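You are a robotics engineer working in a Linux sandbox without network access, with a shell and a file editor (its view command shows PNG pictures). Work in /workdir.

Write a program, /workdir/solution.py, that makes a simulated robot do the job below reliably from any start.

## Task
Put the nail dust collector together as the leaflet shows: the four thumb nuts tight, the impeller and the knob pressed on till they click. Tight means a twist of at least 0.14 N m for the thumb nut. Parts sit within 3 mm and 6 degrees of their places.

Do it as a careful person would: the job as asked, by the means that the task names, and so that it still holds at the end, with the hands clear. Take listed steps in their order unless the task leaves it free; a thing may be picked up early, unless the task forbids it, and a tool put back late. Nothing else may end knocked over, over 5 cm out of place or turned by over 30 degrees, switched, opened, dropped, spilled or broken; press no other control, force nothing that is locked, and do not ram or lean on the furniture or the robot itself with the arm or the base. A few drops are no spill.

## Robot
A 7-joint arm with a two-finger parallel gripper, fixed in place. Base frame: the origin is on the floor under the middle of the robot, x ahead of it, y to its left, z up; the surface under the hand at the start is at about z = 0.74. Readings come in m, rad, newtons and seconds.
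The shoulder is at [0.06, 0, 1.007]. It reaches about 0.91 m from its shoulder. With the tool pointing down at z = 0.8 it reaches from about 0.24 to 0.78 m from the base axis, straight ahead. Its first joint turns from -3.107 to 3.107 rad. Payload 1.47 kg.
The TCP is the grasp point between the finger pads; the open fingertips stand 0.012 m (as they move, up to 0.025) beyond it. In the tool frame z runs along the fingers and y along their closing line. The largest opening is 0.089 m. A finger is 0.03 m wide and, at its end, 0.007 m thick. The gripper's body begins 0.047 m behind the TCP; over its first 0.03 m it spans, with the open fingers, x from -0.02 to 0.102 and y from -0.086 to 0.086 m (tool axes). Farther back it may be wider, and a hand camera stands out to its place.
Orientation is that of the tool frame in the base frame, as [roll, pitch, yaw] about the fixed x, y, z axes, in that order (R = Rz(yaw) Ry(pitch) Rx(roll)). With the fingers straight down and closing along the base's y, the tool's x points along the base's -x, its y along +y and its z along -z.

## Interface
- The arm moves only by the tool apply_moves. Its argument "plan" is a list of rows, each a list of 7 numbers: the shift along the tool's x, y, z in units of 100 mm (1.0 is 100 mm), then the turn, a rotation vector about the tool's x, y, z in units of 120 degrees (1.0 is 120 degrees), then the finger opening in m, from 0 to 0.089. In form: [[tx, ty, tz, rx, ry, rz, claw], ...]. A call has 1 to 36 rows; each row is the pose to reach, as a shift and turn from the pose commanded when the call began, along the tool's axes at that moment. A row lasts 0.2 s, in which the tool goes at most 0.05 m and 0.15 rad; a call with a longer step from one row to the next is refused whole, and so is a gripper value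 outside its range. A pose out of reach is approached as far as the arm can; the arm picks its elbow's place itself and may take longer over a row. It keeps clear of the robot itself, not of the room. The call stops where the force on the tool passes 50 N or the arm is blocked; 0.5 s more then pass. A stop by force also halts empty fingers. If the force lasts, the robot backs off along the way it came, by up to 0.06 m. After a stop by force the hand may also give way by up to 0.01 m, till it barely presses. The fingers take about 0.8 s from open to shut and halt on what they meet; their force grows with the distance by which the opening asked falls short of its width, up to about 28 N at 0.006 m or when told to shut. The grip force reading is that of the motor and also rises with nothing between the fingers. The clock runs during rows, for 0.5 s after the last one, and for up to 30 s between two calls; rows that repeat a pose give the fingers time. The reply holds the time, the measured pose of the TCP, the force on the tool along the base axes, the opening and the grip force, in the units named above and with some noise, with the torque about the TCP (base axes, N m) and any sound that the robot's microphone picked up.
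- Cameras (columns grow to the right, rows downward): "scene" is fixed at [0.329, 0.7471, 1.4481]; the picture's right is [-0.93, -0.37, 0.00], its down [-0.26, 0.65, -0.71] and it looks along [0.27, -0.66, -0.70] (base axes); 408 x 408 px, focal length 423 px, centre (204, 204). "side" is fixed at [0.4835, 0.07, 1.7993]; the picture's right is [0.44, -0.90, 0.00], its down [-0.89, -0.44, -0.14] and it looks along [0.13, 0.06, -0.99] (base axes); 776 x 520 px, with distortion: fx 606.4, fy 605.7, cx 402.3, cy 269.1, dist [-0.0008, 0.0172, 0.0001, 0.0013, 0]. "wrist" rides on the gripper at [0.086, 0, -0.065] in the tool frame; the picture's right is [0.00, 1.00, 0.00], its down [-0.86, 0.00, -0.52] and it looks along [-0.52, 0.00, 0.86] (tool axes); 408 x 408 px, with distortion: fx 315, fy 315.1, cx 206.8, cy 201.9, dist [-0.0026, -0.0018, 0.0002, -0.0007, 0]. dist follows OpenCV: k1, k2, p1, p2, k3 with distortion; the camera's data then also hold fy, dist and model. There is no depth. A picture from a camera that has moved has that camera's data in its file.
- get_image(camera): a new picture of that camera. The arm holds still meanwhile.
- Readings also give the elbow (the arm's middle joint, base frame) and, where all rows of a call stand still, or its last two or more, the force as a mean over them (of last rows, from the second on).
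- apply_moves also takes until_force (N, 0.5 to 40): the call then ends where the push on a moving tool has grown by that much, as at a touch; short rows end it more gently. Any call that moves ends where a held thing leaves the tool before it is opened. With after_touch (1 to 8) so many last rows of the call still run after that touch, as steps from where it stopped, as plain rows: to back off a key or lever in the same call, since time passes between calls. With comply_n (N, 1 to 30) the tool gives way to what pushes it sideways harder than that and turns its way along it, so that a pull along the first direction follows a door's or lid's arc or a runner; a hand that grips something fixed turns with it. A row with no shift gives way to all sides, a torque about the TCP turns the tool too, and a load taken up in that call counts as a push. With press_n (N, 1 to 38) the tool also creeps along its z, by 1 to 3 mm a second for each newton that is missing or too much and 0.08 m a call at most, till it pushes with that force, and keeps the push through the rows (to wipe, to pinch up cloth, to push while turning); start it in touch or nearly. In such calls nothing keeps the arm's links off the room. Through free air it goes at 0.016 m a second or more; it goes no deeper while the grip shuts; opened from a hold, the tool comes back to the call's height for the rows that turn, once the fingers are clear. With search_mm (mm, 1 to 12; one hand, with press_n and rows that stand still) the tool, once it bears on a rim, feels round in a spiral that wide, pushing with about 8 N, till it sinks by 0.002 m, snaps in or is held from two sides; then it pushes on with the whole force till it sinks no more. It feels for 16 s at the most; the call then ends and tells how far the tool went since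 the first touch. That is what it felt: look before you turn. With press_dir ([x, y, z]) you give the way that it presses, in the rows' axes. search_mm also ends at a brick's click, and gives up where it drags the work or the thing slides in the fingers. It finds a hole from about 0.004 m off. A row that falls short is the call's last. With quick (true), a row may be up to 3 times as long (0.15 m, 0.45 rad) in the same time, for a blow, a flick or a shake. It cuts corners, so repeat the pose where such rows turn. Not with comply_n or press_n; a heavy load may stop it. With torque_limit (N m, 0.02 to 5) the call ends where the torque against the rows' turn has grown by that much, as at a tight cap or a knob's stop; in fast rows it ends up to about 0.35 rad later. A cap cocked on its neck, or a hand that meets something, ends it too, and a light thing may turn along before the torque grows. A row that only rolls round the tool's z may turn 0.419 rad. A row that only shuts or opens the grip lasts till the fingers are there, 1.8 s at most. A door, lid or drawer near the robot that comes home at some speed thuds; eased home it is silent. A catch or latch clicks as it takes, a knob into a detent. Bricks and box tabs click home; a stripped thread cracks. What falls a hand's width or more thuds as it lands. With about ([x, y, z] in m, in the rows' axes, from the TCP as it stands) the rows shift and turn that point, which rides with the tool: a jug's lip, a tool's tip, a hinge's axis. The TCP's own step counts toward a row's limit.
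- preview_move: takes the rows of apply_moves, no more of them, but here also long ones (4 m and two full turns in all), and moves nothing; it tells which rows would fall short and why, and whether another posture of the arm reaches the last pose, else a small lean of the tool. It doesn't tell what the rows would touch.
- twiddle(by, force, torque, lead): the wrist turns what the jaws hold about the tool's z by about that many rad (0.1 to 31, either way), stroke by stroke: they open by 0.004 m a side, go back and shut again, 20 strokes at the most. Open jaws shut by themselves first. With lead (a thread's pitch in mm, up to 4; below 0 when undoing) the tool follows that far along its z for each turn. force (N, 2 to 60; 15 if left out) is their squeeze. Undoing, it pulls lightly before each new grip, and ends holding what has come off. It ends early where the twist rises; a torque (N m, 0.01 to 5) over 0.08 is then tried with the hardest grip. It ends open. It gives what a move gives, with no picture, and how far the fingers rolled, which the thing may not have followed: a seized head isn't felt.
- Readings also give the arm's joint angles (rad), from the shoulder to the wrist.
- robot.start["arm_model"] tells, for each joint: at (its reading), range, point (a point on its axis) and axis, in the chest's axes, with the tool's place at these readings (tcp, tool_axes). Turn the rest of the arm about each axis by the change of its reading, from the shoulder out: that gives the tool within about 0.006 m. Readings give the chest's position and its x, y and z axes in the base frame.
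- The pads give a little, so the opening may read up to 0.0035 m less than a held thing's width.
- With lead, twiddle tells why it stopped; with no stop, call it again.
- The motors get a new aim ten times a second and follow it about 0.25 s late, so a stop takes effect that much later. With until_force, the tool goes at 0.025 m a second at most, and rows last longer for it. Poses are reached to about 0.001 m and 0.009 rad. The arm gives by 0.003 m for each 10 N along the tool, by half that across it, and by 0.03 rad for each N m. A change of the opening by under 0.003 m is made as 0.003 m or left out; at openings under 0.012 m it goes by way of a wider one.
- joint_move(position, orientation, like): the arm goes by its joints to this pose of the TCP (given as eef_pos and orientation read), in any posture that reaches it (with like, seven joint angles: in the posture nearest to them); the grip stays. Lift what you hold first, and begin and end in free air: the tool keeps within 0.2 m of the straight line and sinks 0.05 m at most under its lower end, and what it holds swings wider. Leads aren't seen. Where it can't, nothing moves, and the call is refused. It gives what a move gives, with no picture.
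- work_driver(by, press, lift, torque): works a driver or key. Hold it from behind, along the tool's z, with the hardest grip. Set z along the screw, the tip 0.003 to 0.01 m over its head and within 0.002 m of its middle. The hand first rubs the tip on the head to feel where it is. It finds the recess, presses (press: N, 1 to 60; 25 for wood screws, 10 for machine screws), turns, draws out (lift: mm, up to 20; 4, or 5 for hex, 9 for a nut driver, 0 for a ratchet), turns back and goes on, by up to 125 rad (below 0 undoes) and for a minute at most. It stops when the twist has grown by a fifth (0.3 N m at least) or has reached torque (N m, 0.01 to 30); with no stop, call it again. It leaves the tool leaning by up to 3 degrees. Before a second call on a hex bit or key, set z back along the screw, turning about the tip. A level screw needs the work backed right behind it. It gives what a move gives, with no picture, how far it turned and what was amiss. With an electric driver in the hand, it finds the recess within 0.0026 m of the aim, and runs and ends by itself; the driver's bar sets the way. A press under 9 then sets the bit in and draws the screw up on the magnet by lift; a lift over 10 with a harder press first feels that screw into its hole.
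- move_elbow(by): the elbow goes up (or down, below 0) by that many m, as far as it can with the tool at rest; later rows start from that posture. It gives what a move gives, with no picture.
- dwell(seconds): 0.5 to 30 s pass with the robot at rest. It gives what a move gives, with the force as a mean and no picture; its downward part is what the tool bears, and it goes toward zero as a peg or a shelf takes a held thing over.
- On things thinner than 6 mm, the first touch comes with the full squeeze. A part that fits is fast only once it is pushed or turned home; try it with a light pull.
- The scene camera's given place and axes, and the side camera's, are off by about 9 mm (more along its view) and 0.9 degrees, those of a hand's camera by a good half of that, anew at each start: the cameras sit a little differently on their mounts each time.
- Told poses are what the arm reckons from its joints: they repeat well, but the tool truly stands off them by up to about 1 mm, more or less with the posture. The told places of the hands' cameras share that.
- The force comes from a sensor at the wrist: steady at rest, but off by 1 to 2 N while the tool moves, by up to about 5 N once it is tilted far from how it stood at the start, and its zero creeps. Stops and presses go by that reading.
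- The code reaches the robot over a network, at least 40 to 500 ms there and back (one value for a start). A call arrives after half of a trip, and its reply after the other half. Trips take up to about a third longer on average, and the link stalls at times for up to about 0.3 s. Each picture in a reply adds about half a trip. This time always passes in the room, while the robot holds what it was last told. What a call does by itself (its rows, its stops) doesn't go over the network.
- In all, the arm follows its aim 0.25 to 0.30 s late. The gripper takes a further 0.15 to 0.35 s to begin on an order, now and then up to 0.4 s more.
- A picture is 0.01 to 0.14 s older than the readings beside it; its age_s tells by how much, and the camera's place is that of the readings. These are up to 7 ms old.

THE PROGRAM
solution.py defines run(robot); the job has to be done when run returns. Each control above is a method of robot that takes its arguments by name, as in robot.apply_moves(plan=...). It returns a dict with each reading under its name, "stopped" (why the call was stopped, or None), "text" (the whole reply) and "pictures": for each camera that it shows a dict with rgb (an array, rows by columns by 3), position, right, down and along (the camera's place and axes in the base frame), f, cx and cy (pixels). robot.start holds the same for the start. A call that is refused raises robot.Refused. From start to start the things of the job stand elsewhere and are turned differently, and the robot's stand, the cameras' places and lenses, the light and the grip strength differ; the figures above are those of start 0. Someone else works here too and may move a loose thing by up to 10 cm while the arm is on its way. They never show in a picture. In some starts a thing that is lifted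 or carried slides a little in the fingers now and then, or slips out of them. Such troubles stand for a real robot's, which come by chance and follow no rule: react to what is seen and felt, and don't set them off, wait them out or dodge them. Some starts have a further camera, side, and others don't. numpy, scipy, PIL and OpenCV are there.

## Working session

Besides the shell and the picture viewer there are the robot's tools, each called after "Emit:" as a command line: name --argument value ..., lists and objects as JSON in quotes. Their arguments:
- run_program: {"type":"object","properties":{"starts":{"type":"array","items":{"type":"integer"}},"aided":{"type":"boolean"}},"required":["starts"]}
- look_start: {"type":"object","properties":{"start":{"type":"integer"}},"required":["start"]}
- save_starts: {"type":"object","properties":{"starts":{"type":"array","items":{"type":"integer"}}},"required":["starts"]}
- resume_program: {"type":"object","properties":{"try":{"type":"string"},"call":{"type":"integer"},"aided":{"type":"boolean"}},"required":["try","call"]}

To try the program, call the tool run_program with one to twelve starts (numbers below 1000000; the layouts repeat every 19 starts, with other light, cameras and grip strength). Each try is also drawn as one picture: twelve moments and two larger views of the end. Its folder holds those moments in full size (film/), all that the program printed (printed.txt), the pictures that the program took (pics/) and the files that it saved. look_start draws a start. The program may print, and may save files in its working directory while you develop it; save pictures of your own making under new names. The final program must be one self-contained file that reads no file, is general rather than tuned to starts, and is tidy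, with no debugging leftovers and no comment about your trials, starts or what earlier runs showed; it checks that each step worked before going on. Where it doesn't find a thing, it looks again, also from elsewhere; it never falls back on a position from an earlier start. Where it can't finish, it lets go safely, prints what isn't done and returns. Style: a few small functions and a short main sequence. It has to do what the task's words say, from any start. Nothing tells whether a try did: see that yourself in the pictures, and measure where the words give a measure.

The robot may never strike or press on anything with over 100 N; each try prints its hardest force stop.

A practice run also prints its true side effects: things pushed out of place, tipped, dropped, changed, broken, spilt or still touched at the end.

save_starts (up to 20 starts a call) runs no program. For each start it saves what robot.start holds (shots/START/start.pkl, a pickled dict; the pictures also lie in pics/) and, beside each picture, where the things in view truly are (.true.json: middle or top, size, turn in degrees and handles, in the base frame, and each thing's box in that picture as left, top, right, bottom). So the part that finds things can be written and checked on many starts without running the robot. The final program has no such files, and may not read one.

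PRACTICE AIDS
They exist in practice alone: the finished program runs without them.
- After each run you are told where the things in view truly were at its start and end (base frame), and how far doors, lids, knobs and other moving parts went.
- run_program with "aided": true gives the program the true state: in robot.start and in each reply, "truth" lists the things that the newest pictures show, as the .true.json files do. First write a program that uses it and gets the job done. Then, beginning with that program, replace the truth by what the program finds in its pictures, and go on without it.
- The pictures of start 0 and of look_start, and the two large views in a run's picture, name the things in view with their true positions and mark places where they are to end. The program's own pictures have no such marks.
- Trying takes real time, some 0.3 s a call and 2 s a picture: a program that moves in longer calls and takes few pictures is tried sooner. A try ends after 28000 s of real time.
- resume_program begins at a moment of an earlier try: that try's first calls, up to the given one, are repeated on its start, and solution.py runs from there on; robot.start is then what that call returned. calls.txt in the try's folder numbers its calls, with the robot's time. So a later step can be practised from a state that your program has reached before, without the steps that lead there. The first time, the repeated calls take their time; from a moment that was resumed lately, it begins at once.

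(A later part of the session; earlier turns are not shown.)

Emit:
run_program --starts '[12,2,9,0,10,14,1,4,6,7,3]' --aided true

```text
start 12: the program ran to its end; ended at 1794 s after 515 calls; force stops 0; side effects: none; picture: runs/019_start12/film.png
truly, at the start (base frame, m): damper sleeve middle [0.496, 0.097, 0.754], turned 144.0 degrees; damper sleeve middle [0.517, 0.188, 0.754], turned -1.0 degrees; damper sleeve middle [0.481, 0.136, 0.754], turned -91.0 degrees; damper sleeve middle [0.488, 0.052, 0.754], turned -90.0 degrees; fan frame middle [0.458, 0.377, 0.76], turned -90.0 degrees; collector cover middle [0.649, 0.348, 0.799], turned -94.0 degrees; pleated filter middle [0.638, -0.133, 0.758], turned -90.0 degrees; intake grille middle [0.478, -0.153, 0.758], turned -97.0 degrees; thumb nut middle [0.433, 0.187, 0.754], turned -90.0 degrees; thumb nut middle [0.433, 0.142, 0.754], turned -90.0 degrees; thumb nut middle [0.528, -0.048, 0.754], turned -40.0 degrees; thumb nut middle [0.445, 0.045, 0.754], turned 174.0 degrees; impeller middle [0.443, 0.257, 0.761], turned -90.0 degrees; speed knob middle [0.581, -0.028, 0.756], turned -20.0 degrees; collector work board middle [0.553, 0.102, 0.744], turned -90.0 degrees; collector base middle [0.618, 0.102, 0.782], turned -90.0 degrees
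truly, at the end (base frame, m): damper sleeve middle [0.647, 0.165, 0.774], turned 147.0 degrees; damper sleeve middle [0.564, 0.163, 0.774], turned -168.0 degrees; damper sleeve middle [0.648, 0.082, 0.774], turned -105.0 degrees; damper sleeve middle [0.566, 0.081, 0.774], turned -74.0 degrees; fan frame middle [0.607, 0.123, 0.792], turned -89.0 degrees; collector cover middle [0.607, 0.105, 0.811], turned -89.0 degrees; pleated filter middle [0.607, 0.123, 0.834], turned -89.0 degrees; intake grille middle [0.607, 0.124, 0.854], turned -89.0 degrees; thumb nut middle [0.565, 0.163, 0.811], turned -86.0 degrees; thumb nut middle [0.647, 0.164, 0.811], turned -100.0 degrees; thumb nut middle [0.566, 0.081, 0.811], turned -38.0 degrees; thumb nut middle [0.648, 0.082, 0.811], turned -174.0 degrees; impeller middle [0.607, 0.123, 0.802], turned -103.0 degrees; speed knob middle [0.578, 0.035, 0.863], turned 71.0 degrees; collector base middle [0.607, 0.105, 0.782], turned -89.0 degrees; collector work board middle [0.553, 0.102, 0.744], turned -90.0 degrees
r@15 Setback: the sleeve was not gripped.
0@45 1@59 2@72 3@87 4@100 5@149 6@198 Setback: a place was out of reach.
7@272 Setback: a place was out of reach.
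Setback: a place was out of reach.
Setback: a place was out of reach.
8@368 9@390 10@403 11@416 12@429 Setback: the knob does not sit right.
Setback: the knob was not gripped.
Setback: the knob is out of reach.
Setback: the knob is out of reach.
FAILED 13
end call 515 real 3849

start 2: the program ran to its end; ended at 1373 s after 450 calls; force stops 0; side effects: none; picture: runs/019_start2/film.png
truly, at the start (base frame, m): damper sleeve middle [0.631, 0.374, 0.754], turned 79.0 degrees; damper sleeve middle [0.638, 0.342, 0.754], turned -90.0 degrees; damper sleeve middle [0.642, 0.208, 0.754], turned -87.0 degrees; damper sleeve middle [0.638, 0.252, 0.754], turned -90.0 degrees; fan frame middle [0.614, 0.622, 0.76], turned -48.0 degrees; collector cover middle [0.778, 0.537, 0.799], turned -90.0 degrees; pleated filter middle [0.761, 0.072, 0.758], turned 118.0 degrees; intake grille middle [0.575, 0.057, 0.758], turned -5.0 degrees; thumb nut middle [0.583, 0.387, 0.754], turned -90.0 degrees; thumb nut middle [0.583, 0.342, 0.754], turned -90.0 degrees; thumb nut middle [0.583, 0.297, 0.754], turned -90.0 degrees; thumb nut middle [0.587, 0.159, 0.754], turned 123.0 degrees; impeller middle [0.593, 0.457, 0.761], turned -90.0 degrees; speed knob middle [0.632, 0.162, 0.756], turned -134.0 degrees
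truly, at the end (base frame, m): damper sleeve middle [0.727, 0.361, 0.774], turned 121.0 degrees; damper sleeve middle [0.81, 0.36, 0.774], turned -152.0 degrees; damper sleeve middle [0.808, 0.277, 0.774], turned -30.0 degrees; damper sleeve middle [0.726, 0.279, 0.774], turned -107.0 degrees; fan frame middle [0.768, 0.32, 0.792], turned -91.0 degrees; collector cover middle [0.766, 0.302, 0.811], turned -92.0 degrees; pleated filter middle [0.766, 0.32, 0.834], turned 88.0 degrees; intake grille middle [0.766, 0.32, 0.854], turned -92.0 degrees; thumb nut middle [0.807, 0.277, 0.811], turned 165.0 degrees; thumb nut middle [0.809, 0.359, 0.811], turned 179.0 degrees; thumb nut middle [0.725, 0.279, 0.811], turned -159.0 degrees; thumb nut middle [0.727, 0.361, 0.811], turned 48.0 degrees; impeller middle [0.768, 0.32, 0.802], turned -61.0 degrees; speed knob middle [0.734, 0.233, 0.862], turned -75.0 degrees; collector base middle [0.767, 0.301, 0.782], turned -91.0 degrees; collector work board middle [0.703, 0.302, 0.744], turned -90.0 degrees
r@15 0@29 1@42 2@55 3@68 4@81 5@174 6@223 7@295 8@346 9@366 10@387 11@401 12@414 Setback: the knob does not sit right.
13@446 end call 450 real 3334

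start 9: the program ran to its end; ended at 1339 s after 416 calls; force stops 0; side effects: none; picture: runs/019_start9/film.png
truly, at the start (base frame, m): damper sleeve middle [0.588, 0.337, 0.754], turned -90.0 degrees; damper sleeve middle [0.588, 0.292, 0.754], turned -90.0 degrees; damper sleeve middle [0.588, 0.247, 0.754], turned -90.0 degrees; damper sleeve middle [0.555, 0.297, 0.754], turned -3.0 degrees; fan frame middle [0.564, 0.571, 0.76], turned -154.0 degrees; collector cover middle [0.746, 0.49, 0.799], turned 83.0 degrees; pleated filter middle [0.738, 0.017, 0.758], turned -90.0 degrees; intake grille middle [0.557, -0.007, 0.758], turned 0.0 degrees; thumb nut middle [0.533, 0.337, 0.754], turned -90.0 degrees; thumb nut middle [0.552, 0.101, 0.754], turned 8.0 degrees; thumb nut middle [0.533, 0.247, 0.754], turned -90.0 degrees; thumb nut middle [0.663, 0.114, 0.754], turned 13.0 degrees; impeller middle [0.577, 0.414, 0.761], turned -111.0 degrees; speed knob middle [0.748, 0.121, 0.756], turned -165.0 degrees; collector work board middle [0.653, 0.252, 0.744], turned -90.0 degrees; collector base middle [0.718, 0.252, 0.782], turned -90.0 degrees
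truly, at the end (base frame, m): damper sleeve middle [0.751, 0.228, 0.774], turned -46.0 degrees; damper sleeve middle [0.752, 0.31, 0.774], turned -1.0 degrees; damper sleeve middle [0.669, 0.229, 0.774], turned -106.0 degrees; damper sleeve middle [0.67, 0.311, 0.774], turned -1.0 degrees; fan frame middle [0.71, 0.27, 0.792], turned 179.0 degrees; collector cover middle [0.71, 0.252, 0.811], turned -91.0 degrees; pleated filter middle [0.71, 0.269, 0.834], turned -91.0 degrees; intake grille middle [0.71, 0.269, 0.854], turned -91.0 degrees; thumb nut middle [0.67, 0.312, 0.811], turned -100.0 degrees; thumb nut middle [0.751, 0.229, 0.811], turned 85.0 degrees; thumb nut middle [0.669, 0.23, 0.811], turned -116.0 degrees; thumb nut middle [0.752, 0.311, 0.811], turned -46.0 degrees; impeller middle [0.71, 0.269, 0.802], turned -142.0 degrees; speed knob middle [0.679, 0.182, 0.862], turned -62.0 degrees; collector base middle [0.71, 0.252, 0.782], turned -91.0 degrees; collector work board middle [0.654, 0.253, 0.744], turned -90.0 degrees
r@15 0@28 1@41 2@54 3@68 4@81 5@136 6@185 Setback: the thumb nut does not sit right.
7@255 Setback: a place was out of reach.
8@320 9@341 10@364 11@377 12@390 13@412 end call 416 real 3168

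start 0: the program ran to its end; ended at 1189 s after 321 calls; force stops 0; side effects: none; picture: runs/019_start0/film.png
truly, at the start (base frame, m): damper sleeve middle [0.581, 0.196, 0.754], turned -84.0 degrees; damper sleeve middle [0.588, 0.142, 0.754], turned -90.0 degrees; damper sleeve middle [0.588, 0.097, 0.754], turned -90.0 degrees; damper sleeve middle [0.588, 0.052, 0.754], turned -90.0 degrees; fan frame middle [0.545, 0.429, 0.76], turned -11.0 degrees; collector cover middle [0.722, 0.35, 0.799], turned -100.0 degrees; pleated filter middle [0.728, -0.123, 0.758], turned -90.0 degrees; intake grille middle [0.556, -0.105, 0.758], turned -114.0 degrees; thumb nut middle [0.533, 0.187, 0.754], turned -90.0 degrees; thumb nut middle [0.533, 0.142, 0.754], turned -90.0 degrees; thumb nut middle [0.533, 0.097, 0.754], turned -90.0 degrees; thumb nut middle [0.533, 0.052, 0.754], turned -90.0 degrees; impeller middle [0.543, 0.257, 0.761], turned -90.0 degrees; speed knob middle [0.534, 0.007, 0.756], turned 2.0 degrees
truly, at the end (base frame, m): damper sleeve middle [0.675, 0.162, 0.774], turned -98.0 degrees; damper sleeve middle [0.757, 0.162, 0.774], turned -141.0 degrees; damper sleeve middle [0.675, 0.079, 0.774], turned -103.0 degrees; damper sleeve middle [0.757, 0.08, 0.774], turned -113.0 degrees; fan frame middle [0.715, 0.121, 0.792], turned 0.0 degrees; collector cover middle [0.722, 0.35, 0.799], turned -100.0 degrees; pleated filter middle [0.728, -0.123, 0.758], turned -90.0 degrees; intake grille middle [0.556, -0.105, 0.758], turned -114.0 degrees; thumb nut middle [0.533, 0.187, 0.754], turned -90.0 degrees; thumb nut middle [0.757, 0.162, 0.811], turned 158.0 degrees; thumb nut middle [0.675, 0.079, 0.811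], turned 147.0 degrees; thumb nut middle [0.532, 0.052, 0.754], turned -90.0 degrees; impeller middle [0.543, 0.257, 0.761], turned -90.0 degrees; speed knob middle [0.534, 0.007, 0.756], turned 2.0 degrees; collector base middle [0.716, 0.103, 0.782], turned -90.0 degrees; collector work board middle [0.653, 0.102, 0.744], turned -90.0 degrees
r@15 Setback: the arm was stopped: stopped in row 23: the held thing left the tool; the commanded pose is now the measured one.
0@47 1@60 2@73 3@86 4@99 5@148 Setback: the arm was stopped: stopped in row 6: the held thing left the tool; the commanded pose is now the measured one.
Setback: the thumb nut does not sit right.
Setback: the thumb nut does not get tight.
Setback: the thumb nut does not get tight.
FAILED 6
end call 321 real 2682

start 10: the program ran to its end; ended at 1686 s after 553 calls; force stops 0; side effects: none; picture: runs/019_start10/film.png
truly, at the start (base frame, m): damper sleeve middle [0.527, 0.168, 0.754], turned 174.0 degrees; damper sleeve middle [0.525, 0.05, 0.754], turned 10.0 degrees; damper sleeve middle [0.538, 0.097, 0.754], turned -90.0 degrees; damper sleeve middle [0.561, 0.008, 0.754], turned 141.0 degrees; fan frame middle [0.485, 0.458, 0.76], turned 96.0 degrees; collector cover middle [0.658, 0.426, 0.799], turned -171.0 degrees; pleated filter middle [0.688, -0.133, 0.758], turned -90.0 degrees; intake grille middle [0.523, -0.133, 0.758], turned -90.0 degrees; thumb nut middle [0.483, 0.187, 0.754], turned -90.0 degrees; thumb nut middle [0.492, 0.102, 0.754], turned 96.0 degrees; thumb nut middle [0.489, -0.003, 0.754], turned 109.0 degrees; thumb nut middle [0.609, 0.235, 0.754], turned -16.0 degrees; impeller middle [0.493, 0.257, 0.761], turned -90.0 degrees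; speed knob middle [0.532, -0.033, 0.756], turned 79.0 degrees
truly, at the end (base frame, m): damper sleeve middle [0.705, 0.161, 0.774], turned 175.0 degrees; damper sleeve middle [0.623, 0.16, 0.774], turned 25.0 degrees; damper sleeve middle [0.624, 0.078, 0.774], turned -39.0 degrees; damper sleeve middle [0.705, 0.079, 0.774], turned 127.0 degrees; fan frame middle [0.664, 0.119, 0.792], turned 91.0 degrees; collector cover middle [0.665, 0.101, 0.811], turned -89.0 degrees; pleated filter middle [0.665, 0.12, 0.834], turned -89.0 degrees; intake grille middle [0.665, 0.119, 0.854], turned -89.0 degrees; thumb nut middle [0.622, 0.16, 0.811], turned -89.0 degrees; thumb nut middle [0.624, 0.078, 0.811], turned 89.0 degrees; thumb nut middle [0.706, 0.079, 0.811], turned 106.0 degrees; thumb nut middle [0.704, 0.161, 0.811], turned -41.0 degrees; impeller middle [0.664, 0.119, 0.802], turned -89.0 degrees; speed knob middle [0.422, -0.107, 0.748], turned 142.0 degrees; collector base middle [0.664, 0.101, 0.782], turned -89.0 degrees; collector work board middle [0.603, 0.102, 0.744], turned -90.0 degrees
r@15 0@33 Setback: the arm was stopped: stopped in row 13: the held thing left the tool; the commanded pose is now the measured one.
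1@100 2@118 3@131 4@144 5@193 6@242 7@291 Setback: a place was out of reach.
8@354 9@375 Setback: the arm was stopped: stopped in row 5: the held thing left the tool; the commanded pose is now the measured one.
Setback: the arm was stopped: stopped in row 6: the held thing left the tool; the commanded pose is now the measured one.
10@432 Setback: the arm was stopped: stopped in row 5: the held thing left the tool; the commanded pose is now the measured one.
11@463 12@476 Setback: the arm was stopped: stopped in row 11: the held thing left the tool; the commanded pose is now the measured one.
Setback: something is in the hand's way.
Setback: something is in the hand's way.
Setback: something is in the hand's way.
FAILED 13
end call 553 real 3574

start 14: the program ran to its end; ended at 1425 s after 429 calls; force stops 0; side effects: none; picture: runs/019_start14/film.png
truly, at the start (base frame, m): damper sleeve middle [0.609, 0.284, 0.754], turned -101.0 degrees; damper sleeve middle [0.588, 0.242, 0.754], turned -90.0 degrees; damper sleeve middle [0.588, 0.197, 0.754], turned -90.0 degrees; damper sleeve middle [0.588, 0.152, 0.754], turned -90.0 degrees; fan frame middle [0.557, 0.488, 0.76], turned 32.0 degrees; collector cover middle [0.74, 0.508, 0.799], turned 98.0 degrees; pleated filter middle [0.723, -0.021, 0.758], turned -152.0 degrees; intake grille middle [0.535, -0.024, 0.758], turned 117.0 degrees; thumb nut middle [0.612, 0.332, 0.754], turned -105.0 degrees; thumb nut middle [0.533, 0.242, 0.754], turned -90.0 degrees; thumb nut middle [0.533, 0.197, 0.754], turned -90.0 degrees; thumb nut middle [0.561, 0.091, 0.754], turned -16.0 degrees; impeller middle [0.543, 0.357, 0.761], turned -90.0 degrees; speed knob middle [0.675, 0.329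, 0.756], turned 74.0 degrees; collector work board middle [0.653, 0.202, 0.744], turned -90.0 degrees; collector base middle [0.718, 0.202, 0.782], turned -90.0 degrees
truly, at the end (base frame, m): damper sleeve middle [0.758, 0.261, 0.774], turned -174.0 degrees; damper sleeve middle [0.675, 0.26, 0.774], turned -90.0 degrees; damper sleeve middle [0.676, 0.178, 0.774], turned -89.0 degrees; damper sleeve middle [0.759, 0.178, 0.774], turned -30.0 degrees; fan frame middle [0.718, 0.22, 0.792], turned 1.0 degrees; collector cover middle [0.717, 0.201, 0.811], turned -90.0 degrees; pleated filter middle [0.717, 0.218, 0.834], turned -90.0 degrees; intake grille middle [0.717, 0.219, 0.854], turned 90.0 degrees; thumb nut middle [0.758, 0.261, 0.811], turned -133.0 degrees; thumb nut middle [0.676, 0.26, 0.811], turned -100.0 degrees; thumb nut middle [0.759, 0.179, 0.811], turned 133.0 degrees; thumb nut middle [0.677, 0.178, 0.811], turned -17.0 degrees; impeller middle [0.718, 0.22, 0.802], turned -105.0 degrees; speed knob middle [0.688, 0.131, 0.862], turned 0.0 degrees; collector base middle [0.718, 0.201, 0.782], turned -89.0 degrees; collector work board middle [0.654, 0.202, 0.744], turned -90.0 degrees
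r@15 0@39 1@53 2@66 3@79 4@92 5@145 6@217 7@277 8@326 9@347 10@373 11@386 12@399 13@425 end call 429 real 3421

start 1: the program ran to its end; ended at 594 s after 210 calls; force stops 0; side effects: none; picture: runs/019_start1/film.png
truly, at the start (base frame, m): damper sleeve middle [0.45, 0.386, 0.754], turned 121.0 degrees; damper sleeve middle [0.488, 0.342, 0.754], turned -90.0 degrees; damper sleeve middle [0.488, 0.297, 0.754], turned -90.0 degrees; damper sleeve middle [0.488, 0.252, 0.754], turned -90.0 degrees; fan frame middle [0.435, 0.6, 0.76], turned -95.0 degrees; collector cover middle [0.626, 0.62, 0.799], turned -7.0 degrees; pleated filter middle [0.681, 0.069, 0.758], turned 109.0 degrees; intake grille middle [0.472, 0.055, 0.758], turned -111.0 degrees; thumb nut middle [0.542, 0.461, 0.754], turned 160.0 degrees; thumb nut middle [0.551, 0.163, 0.754], turned 156.0 degrees; thumb nut middle [0.446, 0.343, 0.754], turned -154.0 degrees; thumb nut middle [0.591, 0.46, 0.754], turned 67.0 degrees; impeller middle [0.443, 0.457, 0.761], turned -90.0 degrees; speed knob middle [0.458, 0.187, 0.756], turned -90.0 degrees; collector work board middle [0.553, 0.302, 0.744], turned -90.0 degrees; collector base middle [0.618, 0.302, 0.782], turned -90.0 degrees
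truly, at the end (base frame, m): damper sleeve middle [0.575, 0.362, 0.774], turned 80.0 degrees; damper sleeve middle [0.656, 0.28, 0.774], turned 143.0 degrees; damper sleeve middle [0.656, 0.362, 0.774], turned -90.0 degrees; damper sleeve middle [0.574, 0.28, 0.774], turned -122.0 degrees; fan frame middle [0.492, 0.558, 0.797], turned -94.0 degrees; collector cover middle [0.626, 0.62, 0.799], turned -7.0 degrees; pleated filter middle [0.681, 0.069, 0.758], turned 109.0 degrees; intake grille middle [0.472, 0.055, 0.758], turned -111.0 degrees; thumb nut middle [0.542, 0.461, 0.754], turned 160.0 degrees; thumb nut middle [0.551, 0.163, 0.754], turned 156.0 degrees; thumb nut middle [0.446, 0.343, 0.754], turned -154.0 degrees; thumb nut middle [0.591, 0.46, 0.754], turned 67.0 degrees; impeller middle [0.443, 0.457, 0.761], turned -90.0 degrees; speed knob middle [0.458, 0.187, 0.756], turned -90.0 degrees; collector base middle [0.615, 0.303, 0.782], turned -90.0 degrees; collector work board middle [0.553, 0.302, 0.744], turned -90.0 degrees
r@15 Setback: the arm was stopped: DEV DROP.
0@57 Setback: the arm was stopped: DEV DROP.
1@113 Setback: the arm was stopped: DEV DROP.
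2@147 Setback: the arm was stopped: DEV DROP.
3@166 Setback: the arm was stopped: DEV DROP.
Setback: the arm was stopped: stopped in row 22: the arm was blocked; the commanded pose is now the measured one.
Setback: the arm was stopped: stopped in row 23: the arm was blocked; the commanded pose is now the measured one.
Setback: the arm was stopped: stopped in row 22: the arm was blocked; the commanded pose is now the measured one.
FAILED 4
end call 210 real 1033

start 4: the program ran to its end; ended at 695 s after 255 calls; force stops 0; side effects: none; picture: runs/019_start4/film.png
truly, at the start (base frame, m): damper sleeve middle [0.538, 0.237, 0.754], turned -90.0 degrees; damper sleeve middle [0.538, 0.192, 0.754], turned -90.0 degrees; damper sleeve middle [0.549, 0.063, 0.754], turned -134.0 degrees; damper sleeve middle [0.538, 0.102, 0.754], turned -90.0 degrees; fan frame middle [0.48, 0.475, 0.76], turned 73.0 degrees; collector cover middle [0.678, 0.387, 0.799], turned -90.0 degrees; pleated filter middle [0.688, -0.083, 0.758], turned -90.0 degrees; intake grille middle [0.518, -0.068, 0.758], turned 6.0 degrees; thumb nut middle [0.561, 0.317, 0.754], turned -35.0 degrees; thumb nut middle [0.483, 0.192, 0.754], turned -90.0 degrees; thumb nut middle [0.483, 0.147, 0.754], turned -90.0 degrees; thumb nut middle [0.483, 0.102, 0.754], turned -90.0 degrees; impeller middle [0.493, 0.307, 0.761], turned -90.0 degrees; speed knob middle [0.508, 0.037, 0.756], turned -90.0 degrees; collector work board middle [0.603, 0.152, 0.744], turned -90.0 degrees; collector base middle [0.668, 0.152, 0.782], turned -90.0 degrees
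truly, at the end (base frame, m): damper sleeve middle [0.627, 0.211, 0.774], turned -78.0 degrees; damper sleeve middle [0.709, 0.212, 0.774], turned -81.0 degrees; damper sleeve middle [0.709, 0.129, 0.774], turned -143.0 degrees; damper sleeve middle [0.626, 0.129, 0.774], turned -99.0 degrees; fan frame middle [0.668, 0.171, 0.792], turned 0.0 degrees; collector cover middle [0.678, 0.387, 0.799], turned -90.0 degrees; pleated filter middle [0.688, -0.083, 0.758], turned -90.0 degrees; intake grille middle [0.518, -0.068, 0.758], turned 6.0 degrees; thumb nut middle [0.452, 0.404, 0.754], turned -173.0 degrees; thumb nut middle [0.709, 0.212, 0.817], turned -89.0 degrees; thumb nut middle [0.664, 0.118, 0.779], turned 167.0 degrees; thumb nut middle [0.483, 0.102, 0.754], turned -90.0 degrees; impeller middle [0.493, 0.307, 0.761], turned -90.0 degrees; speed knob middle [0.508, 0.037, 0.756], turned -90.0 degrees; collector base middle [0.668, 0.152, 0.782], turned -90.0 degrees; collector work board middle [0.603, 0.152, 0.744], turned -90.0 degrees
r@15 Setback: the arm was stopped: DEV DROP.
0@47 Setback: the arm was stopped: DEV DROP.
1@66 Setback: the arm was stopped: DEV DROP.
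2@85 Setback: the arm was stopped: DEV DROP.
3@117 Setback: the arm was stopped: DEV DROP.
4@149 Setback: the rows must be a list of 1 to 36 entries.
5@181 Setback: the arm was stopped: DEV DROP.
Setback: the thumb nut is out of reach.
Setback: the thumb nut is out of reach.
Setback: the thumb nut is out of reach.
FAILED 6
end call 254 real 993

start 6: the program ran to its end; ended at 553 s after 194 calls; force stops 0; side effects: none; picture: runs/019_start6/film.png
truly, at the start (base frame, m): damper sleeve middle [0.566, 0.243, 0.754], turned 24.0 degrees; damper sleeve middle [0.588, 0.192, 0.754], turned -90.0 degrees; damper sleeve middle [0.588, 0.147, 0.754], turned -90.0 degrees; damper sleeve middle [0.588, 0.102, 0.754], turned -90.0 degrees; fan frame middle [0.557, 0.498, 0.76], turned -8.0 degrees; collector cover middle [0.709, 0.424, 0.799], turned 92.0 degrees; pleated filter middle [0.76, -0.125, 0.758], turned 89.0 degrees; intake grille middle [0.547, -0.096, 0.758], turned 9.0 degrees; thumb nut middle [0.528, 0.198, 0.754], turned -94.0 degrees; thumb nut middle [0.735, 0.011, 0.754], turned -120.0 degrees; thumb nut middle [0.71, 0.282, 0.754], turned 114.0 degrees; thumb nut middle [0.645, 0.003, 0.754], turned 86.0 degrees; impeller middle [0.556, 0.319, 0.761], turned 17.0 degrees; speed knob middle [0.545, 0.099, 0.756], turned 72.0 degrees
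truly, at the end (base frame, m): damper sleeve middle [0.759, 0.129, 0.774], turned -24.0 degrees; damper sleeve middle [0.671, 0.113, 0.776], turned -176.0 degrees; damper sleeve middle [0.759, 0.211, 0.774], turned -178.0 degrees; damper sleeve middle [0.677, 0.13, 0.774], turned 106.0 degrees; fan frame middle [0.557, 0.498, 0.76], turned -8.0 degrees; collector cover middle [0.709, 0.424, 0.799], turned 92.0 degrees; pleated filter middle [0.76, -0.125, 0.758], turned 89.0 degrees; intake grille middle [0.547, -0.096, 0.758], turned 9.0 degrees; thumb nut middle [0.528, 0.198, 0.754], turned -94.0 degrees; thumb nut middle [0.735, 0.011, 0.754], turned -120.0 degrees; thumb nut middle [0.71, 0.282, 0.754], turned 114.0 degrees; thumb nut middle [0.645, 0.003, 0.754], turned 86.0 degrees; impeller middle [0.556, 0.319, 0.761], turned 17.0 degrees; speed knob middle [0.545, 0.099, 0.756], turned 72.0 degrees; collector base middle [0.718, 0.152, 0.782], turned -90.0 degrees; collector work board middle [0.653, 0.152, 0.744], turned -90.0 degrees
r@15 Setback: the arm was stopped: DEV DROP.
0@69 Setback: the arm was stopped: DEV DROP.
1@112 Setback: the arm was stopped: DEV DROP.
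2@155 Setback: the arm was stopped: DEV DROP.
Setback: the sleeve is out of reach.
Setback: the sleeve is out of reach.
Setback: the sleeve is out of reach.
FAILED 3
end call 194 real 837

start 7: the program ran to its end; ended at 665 s after 272 calls; force stops 0; side effects: none; picture: runs/019_start7/film.png
truly, at the start (base frame, m): damper sleeve middle [0.562, 0.227, 0.754], turned -89.0 degrees; damper sleeve middle [0.504, 0.17, 0.754], turned 52.0 degrees; damper sleeve middle [0.544, 0.161, 0.754], turned 46.0 degrees; damper sleeve middle [0.506, 0.227, 0.754], turned -29.0 degrees; fan frame middle [0.48, 0.422, 0.76], turned 172.0 degrees; collector cover middle [0.678, 0.387, 0.799], turned -90.0 degrees; pleated filter middle [0.688, -0.083, 0.758], turned -90.0 degrees; intake grille middle [0.487, -0.108, 0.758], turned 126.0 degrees; thumb nut middle [0.566, 0.321, 0.754], turned 153.0 degrees; thumb nut middle [0.624, 0.021, 0.754], turned -16.0 degrees; thumb nut middle [0.491, 0.07, 0.754], turned -16.0 degrees; thumb nut middle [0.562, 0.016, 0.754], turned -143.0 degrees; impeller middle [0.493, 0.307, 0.761], turned -90.0 degrees; speed knob middle [0.513, 0.012, 0.756], turned -69.0 degrees
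truly, at the end (base frame, m): damper sleeve middle [0.708, 0.211, 0.774], turned -90.0 degrees; damper sleeve middle [0.708, 0.129, 0.774], turned 68.0 degrees; damper sleeve middle [0.626, 0.129, 0.774], turned 83.0 degrees; damper sleeve middle [0.626, 0.212, 0.774], turned -29.0 degrees; fan frame middle [0.667, 0.171, 0.792], turned 180.0 degrees; collector cover middle [0.678, 0.387, 0.799], turned -90.0 degrees; pleated filter middle [0.688, -0.083, 0.758], turned -90.0 degrees; intake grille middle [0.487, -0.108, 0.758], turned 126.0 degrees; thumb nut middle [0.627, 0.211, 0.817], turned -16.0 degrees; thumb nut middle [0.709, 0.212, 0.817], turned 1.0 degrees; thumb nut middle [0.709, 0.13, 0.817], turned -17.0 degrees; thumb nut middle [0.627, 0.129, 0.817], turned -112.0 degrees; impeller middle [0.667, 0.171, 0.802], turned -52.0 degrees; speed knob middle [0.513, 0.012, 0.756], turned -69.0 degrees; collector base middle [0.668, 0.152, 0.782], turned -90.0 degrees; collector work board middle [0.603, 0.152, 0.744], turned -90.0 degrees
r@15 Setback: the arm was stopped: DEV DROP.
0@34 Setback: the arm was stopped: DEV DROP.
1@66 Setback: the arm was stopped: DEV DROP.
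2@98 Setback: the arm was stopped: DEV DROP.
3@117 Setback: the arm was stopped: DEV DROP.
4@149 Setback: the rows must be a list of 1 to 36 entries.
5@182 Setback: the arm was stopped: DEV DROP.
6@201 7@214 8@227 Setback: the arm was stopped: DEV DROP.
9@267 end call 271 real 1066

start 3: the program ran to its end; ended at 1037 s after 332 calls; force stops 0; side effects: none; picture: runs/019_start3/film.png
truly, at the start (base frame, m): damper sleeve middle [0.588, 0.287, 0.754], turned -90.0 degrees; damper sleeve middle [0.588, 0.242, 0.754], turned -90.0 degrees; damper sleeve middle [0.588, 0.186, 0.754], turned -134.0 degrees; damper sleeve middle [0.574, 0.143, 0.754], turned -155.0 degrees; fan frame middle [0.54, 0.551, 0.76], turned 94.0 degrees; collector cover middle [0.743, 0.523, 0.798], turned 180.0 degrees; pleated filter middle [0.759, -0.059, 0.758], turned -176.0 degrees; intake grille middle [0.561, -0.06, 0.758], turned 78.0 degrees; thumb nut middle [0.533, 0.287, 0.754], turned -90.0 degrees; thumb nut middle [0.533, 0.242, 0.754], turned -90.0 degrees; thumb nut middle [0.554, 0.053, 0.754], turned -67.0 degrees; thumb nut middle [0.611, 0.067, 0.754], turned -4.0 degrees; impeller middle [0.71, 0.367, 0.761], turned -140.0 degrees; speed knob middle [0.751, 0.066, 0.756], turned -144.0 degrees; collector work board middle [0.653, 0.202, 0.744], turned -90.0 degrees
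truly, at the end (base frame, m): damper sleeve middle [0.758, 0.261, 0.774], turned -165.0 degrees; damper sleeve middle [0.676, 0.261, 0.774], turned 23.0 degrees; damper sleeve middle [0.758, 0.179, 0.774], turned -67.0 degrees; damper sleeve middle [0.676, 0.179, 0.774], turned -156.0 degrees; fan frame middle [0.718, 0.22, 0.792], turned 90.0 degrees; collector cover middle [0.744, 0.523, 0.798], turned -180.0 degrees; pleated filter middle [0.759, -0.059, 0.758], turned -176.0 degrees; intake grille middle [0.561, -0.06, 0.758], turned 78.0 degrees; thumb nut middle [0.533, 0.287, 0.754], turned -90.0 degrees; thumb nut middle [0.86, 0.244, 0.753], turned -38.0 degrees; thumb nut middle [0.554, 0.053, 0.754], turned -67.0 degrees; thumb nut middle [0.611, 0.067, 0.754], turned -4.0 degrees; impeller middle [0.71, 0.367, 0.761], turned -140.0 degrees; speed knob middle [0.751, 0.066, 0.756], turned -144.0 degrees; collector base middle [0.718, 0.202, 0.782], turned -90.0 degrees; collector work board middle [0.653, 0.202, 0.744], turned -90.0 degrees
r@25 Setback: the arm was stopped: DEV DROP.
0@79 Setback: the arm was stopped: DEV DROP.
1@123 Setback: the arm was stopped: DEV DROP.
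Setback: the sleeve was not gripped.
Setback: the arm was stopped: stopped in row 18: the held thing left the tool; the commanded pose is now the measured one.
2@196 Setback: the arm was stopped: DEV DROP.
3@228 Setback: the arm was stopped: DEV DROP.
4@260 Setback: the arm was stopped: DEV DROP.
Setback: the thumb nut is not where it was.
Setback: a place was out of reach.
Setback: a place was out of reach.
FAILED 5
Setback: a place was out of reach.
Setback: a place was out of reach.
Setback: a place was out of reach.
Setback: a place was out of reach.
end call 332 real 1427
```

```bash
cd /workdir; ls; wc -l src/*.py
```

```text
__pycache__
dev
pics
runs
shots
solution.py
src
start0
v
   74 src/a_geometry.py
  186 src/b_parts.py
   70 src/c_hand.py
  243 src/d_vision.py
  110 src/e_arm.py
   92 src/f_plan.py
  153 src/g_job.py
  143 src/h_handle.py
  200 src/i_steps.py
 1271 total
```

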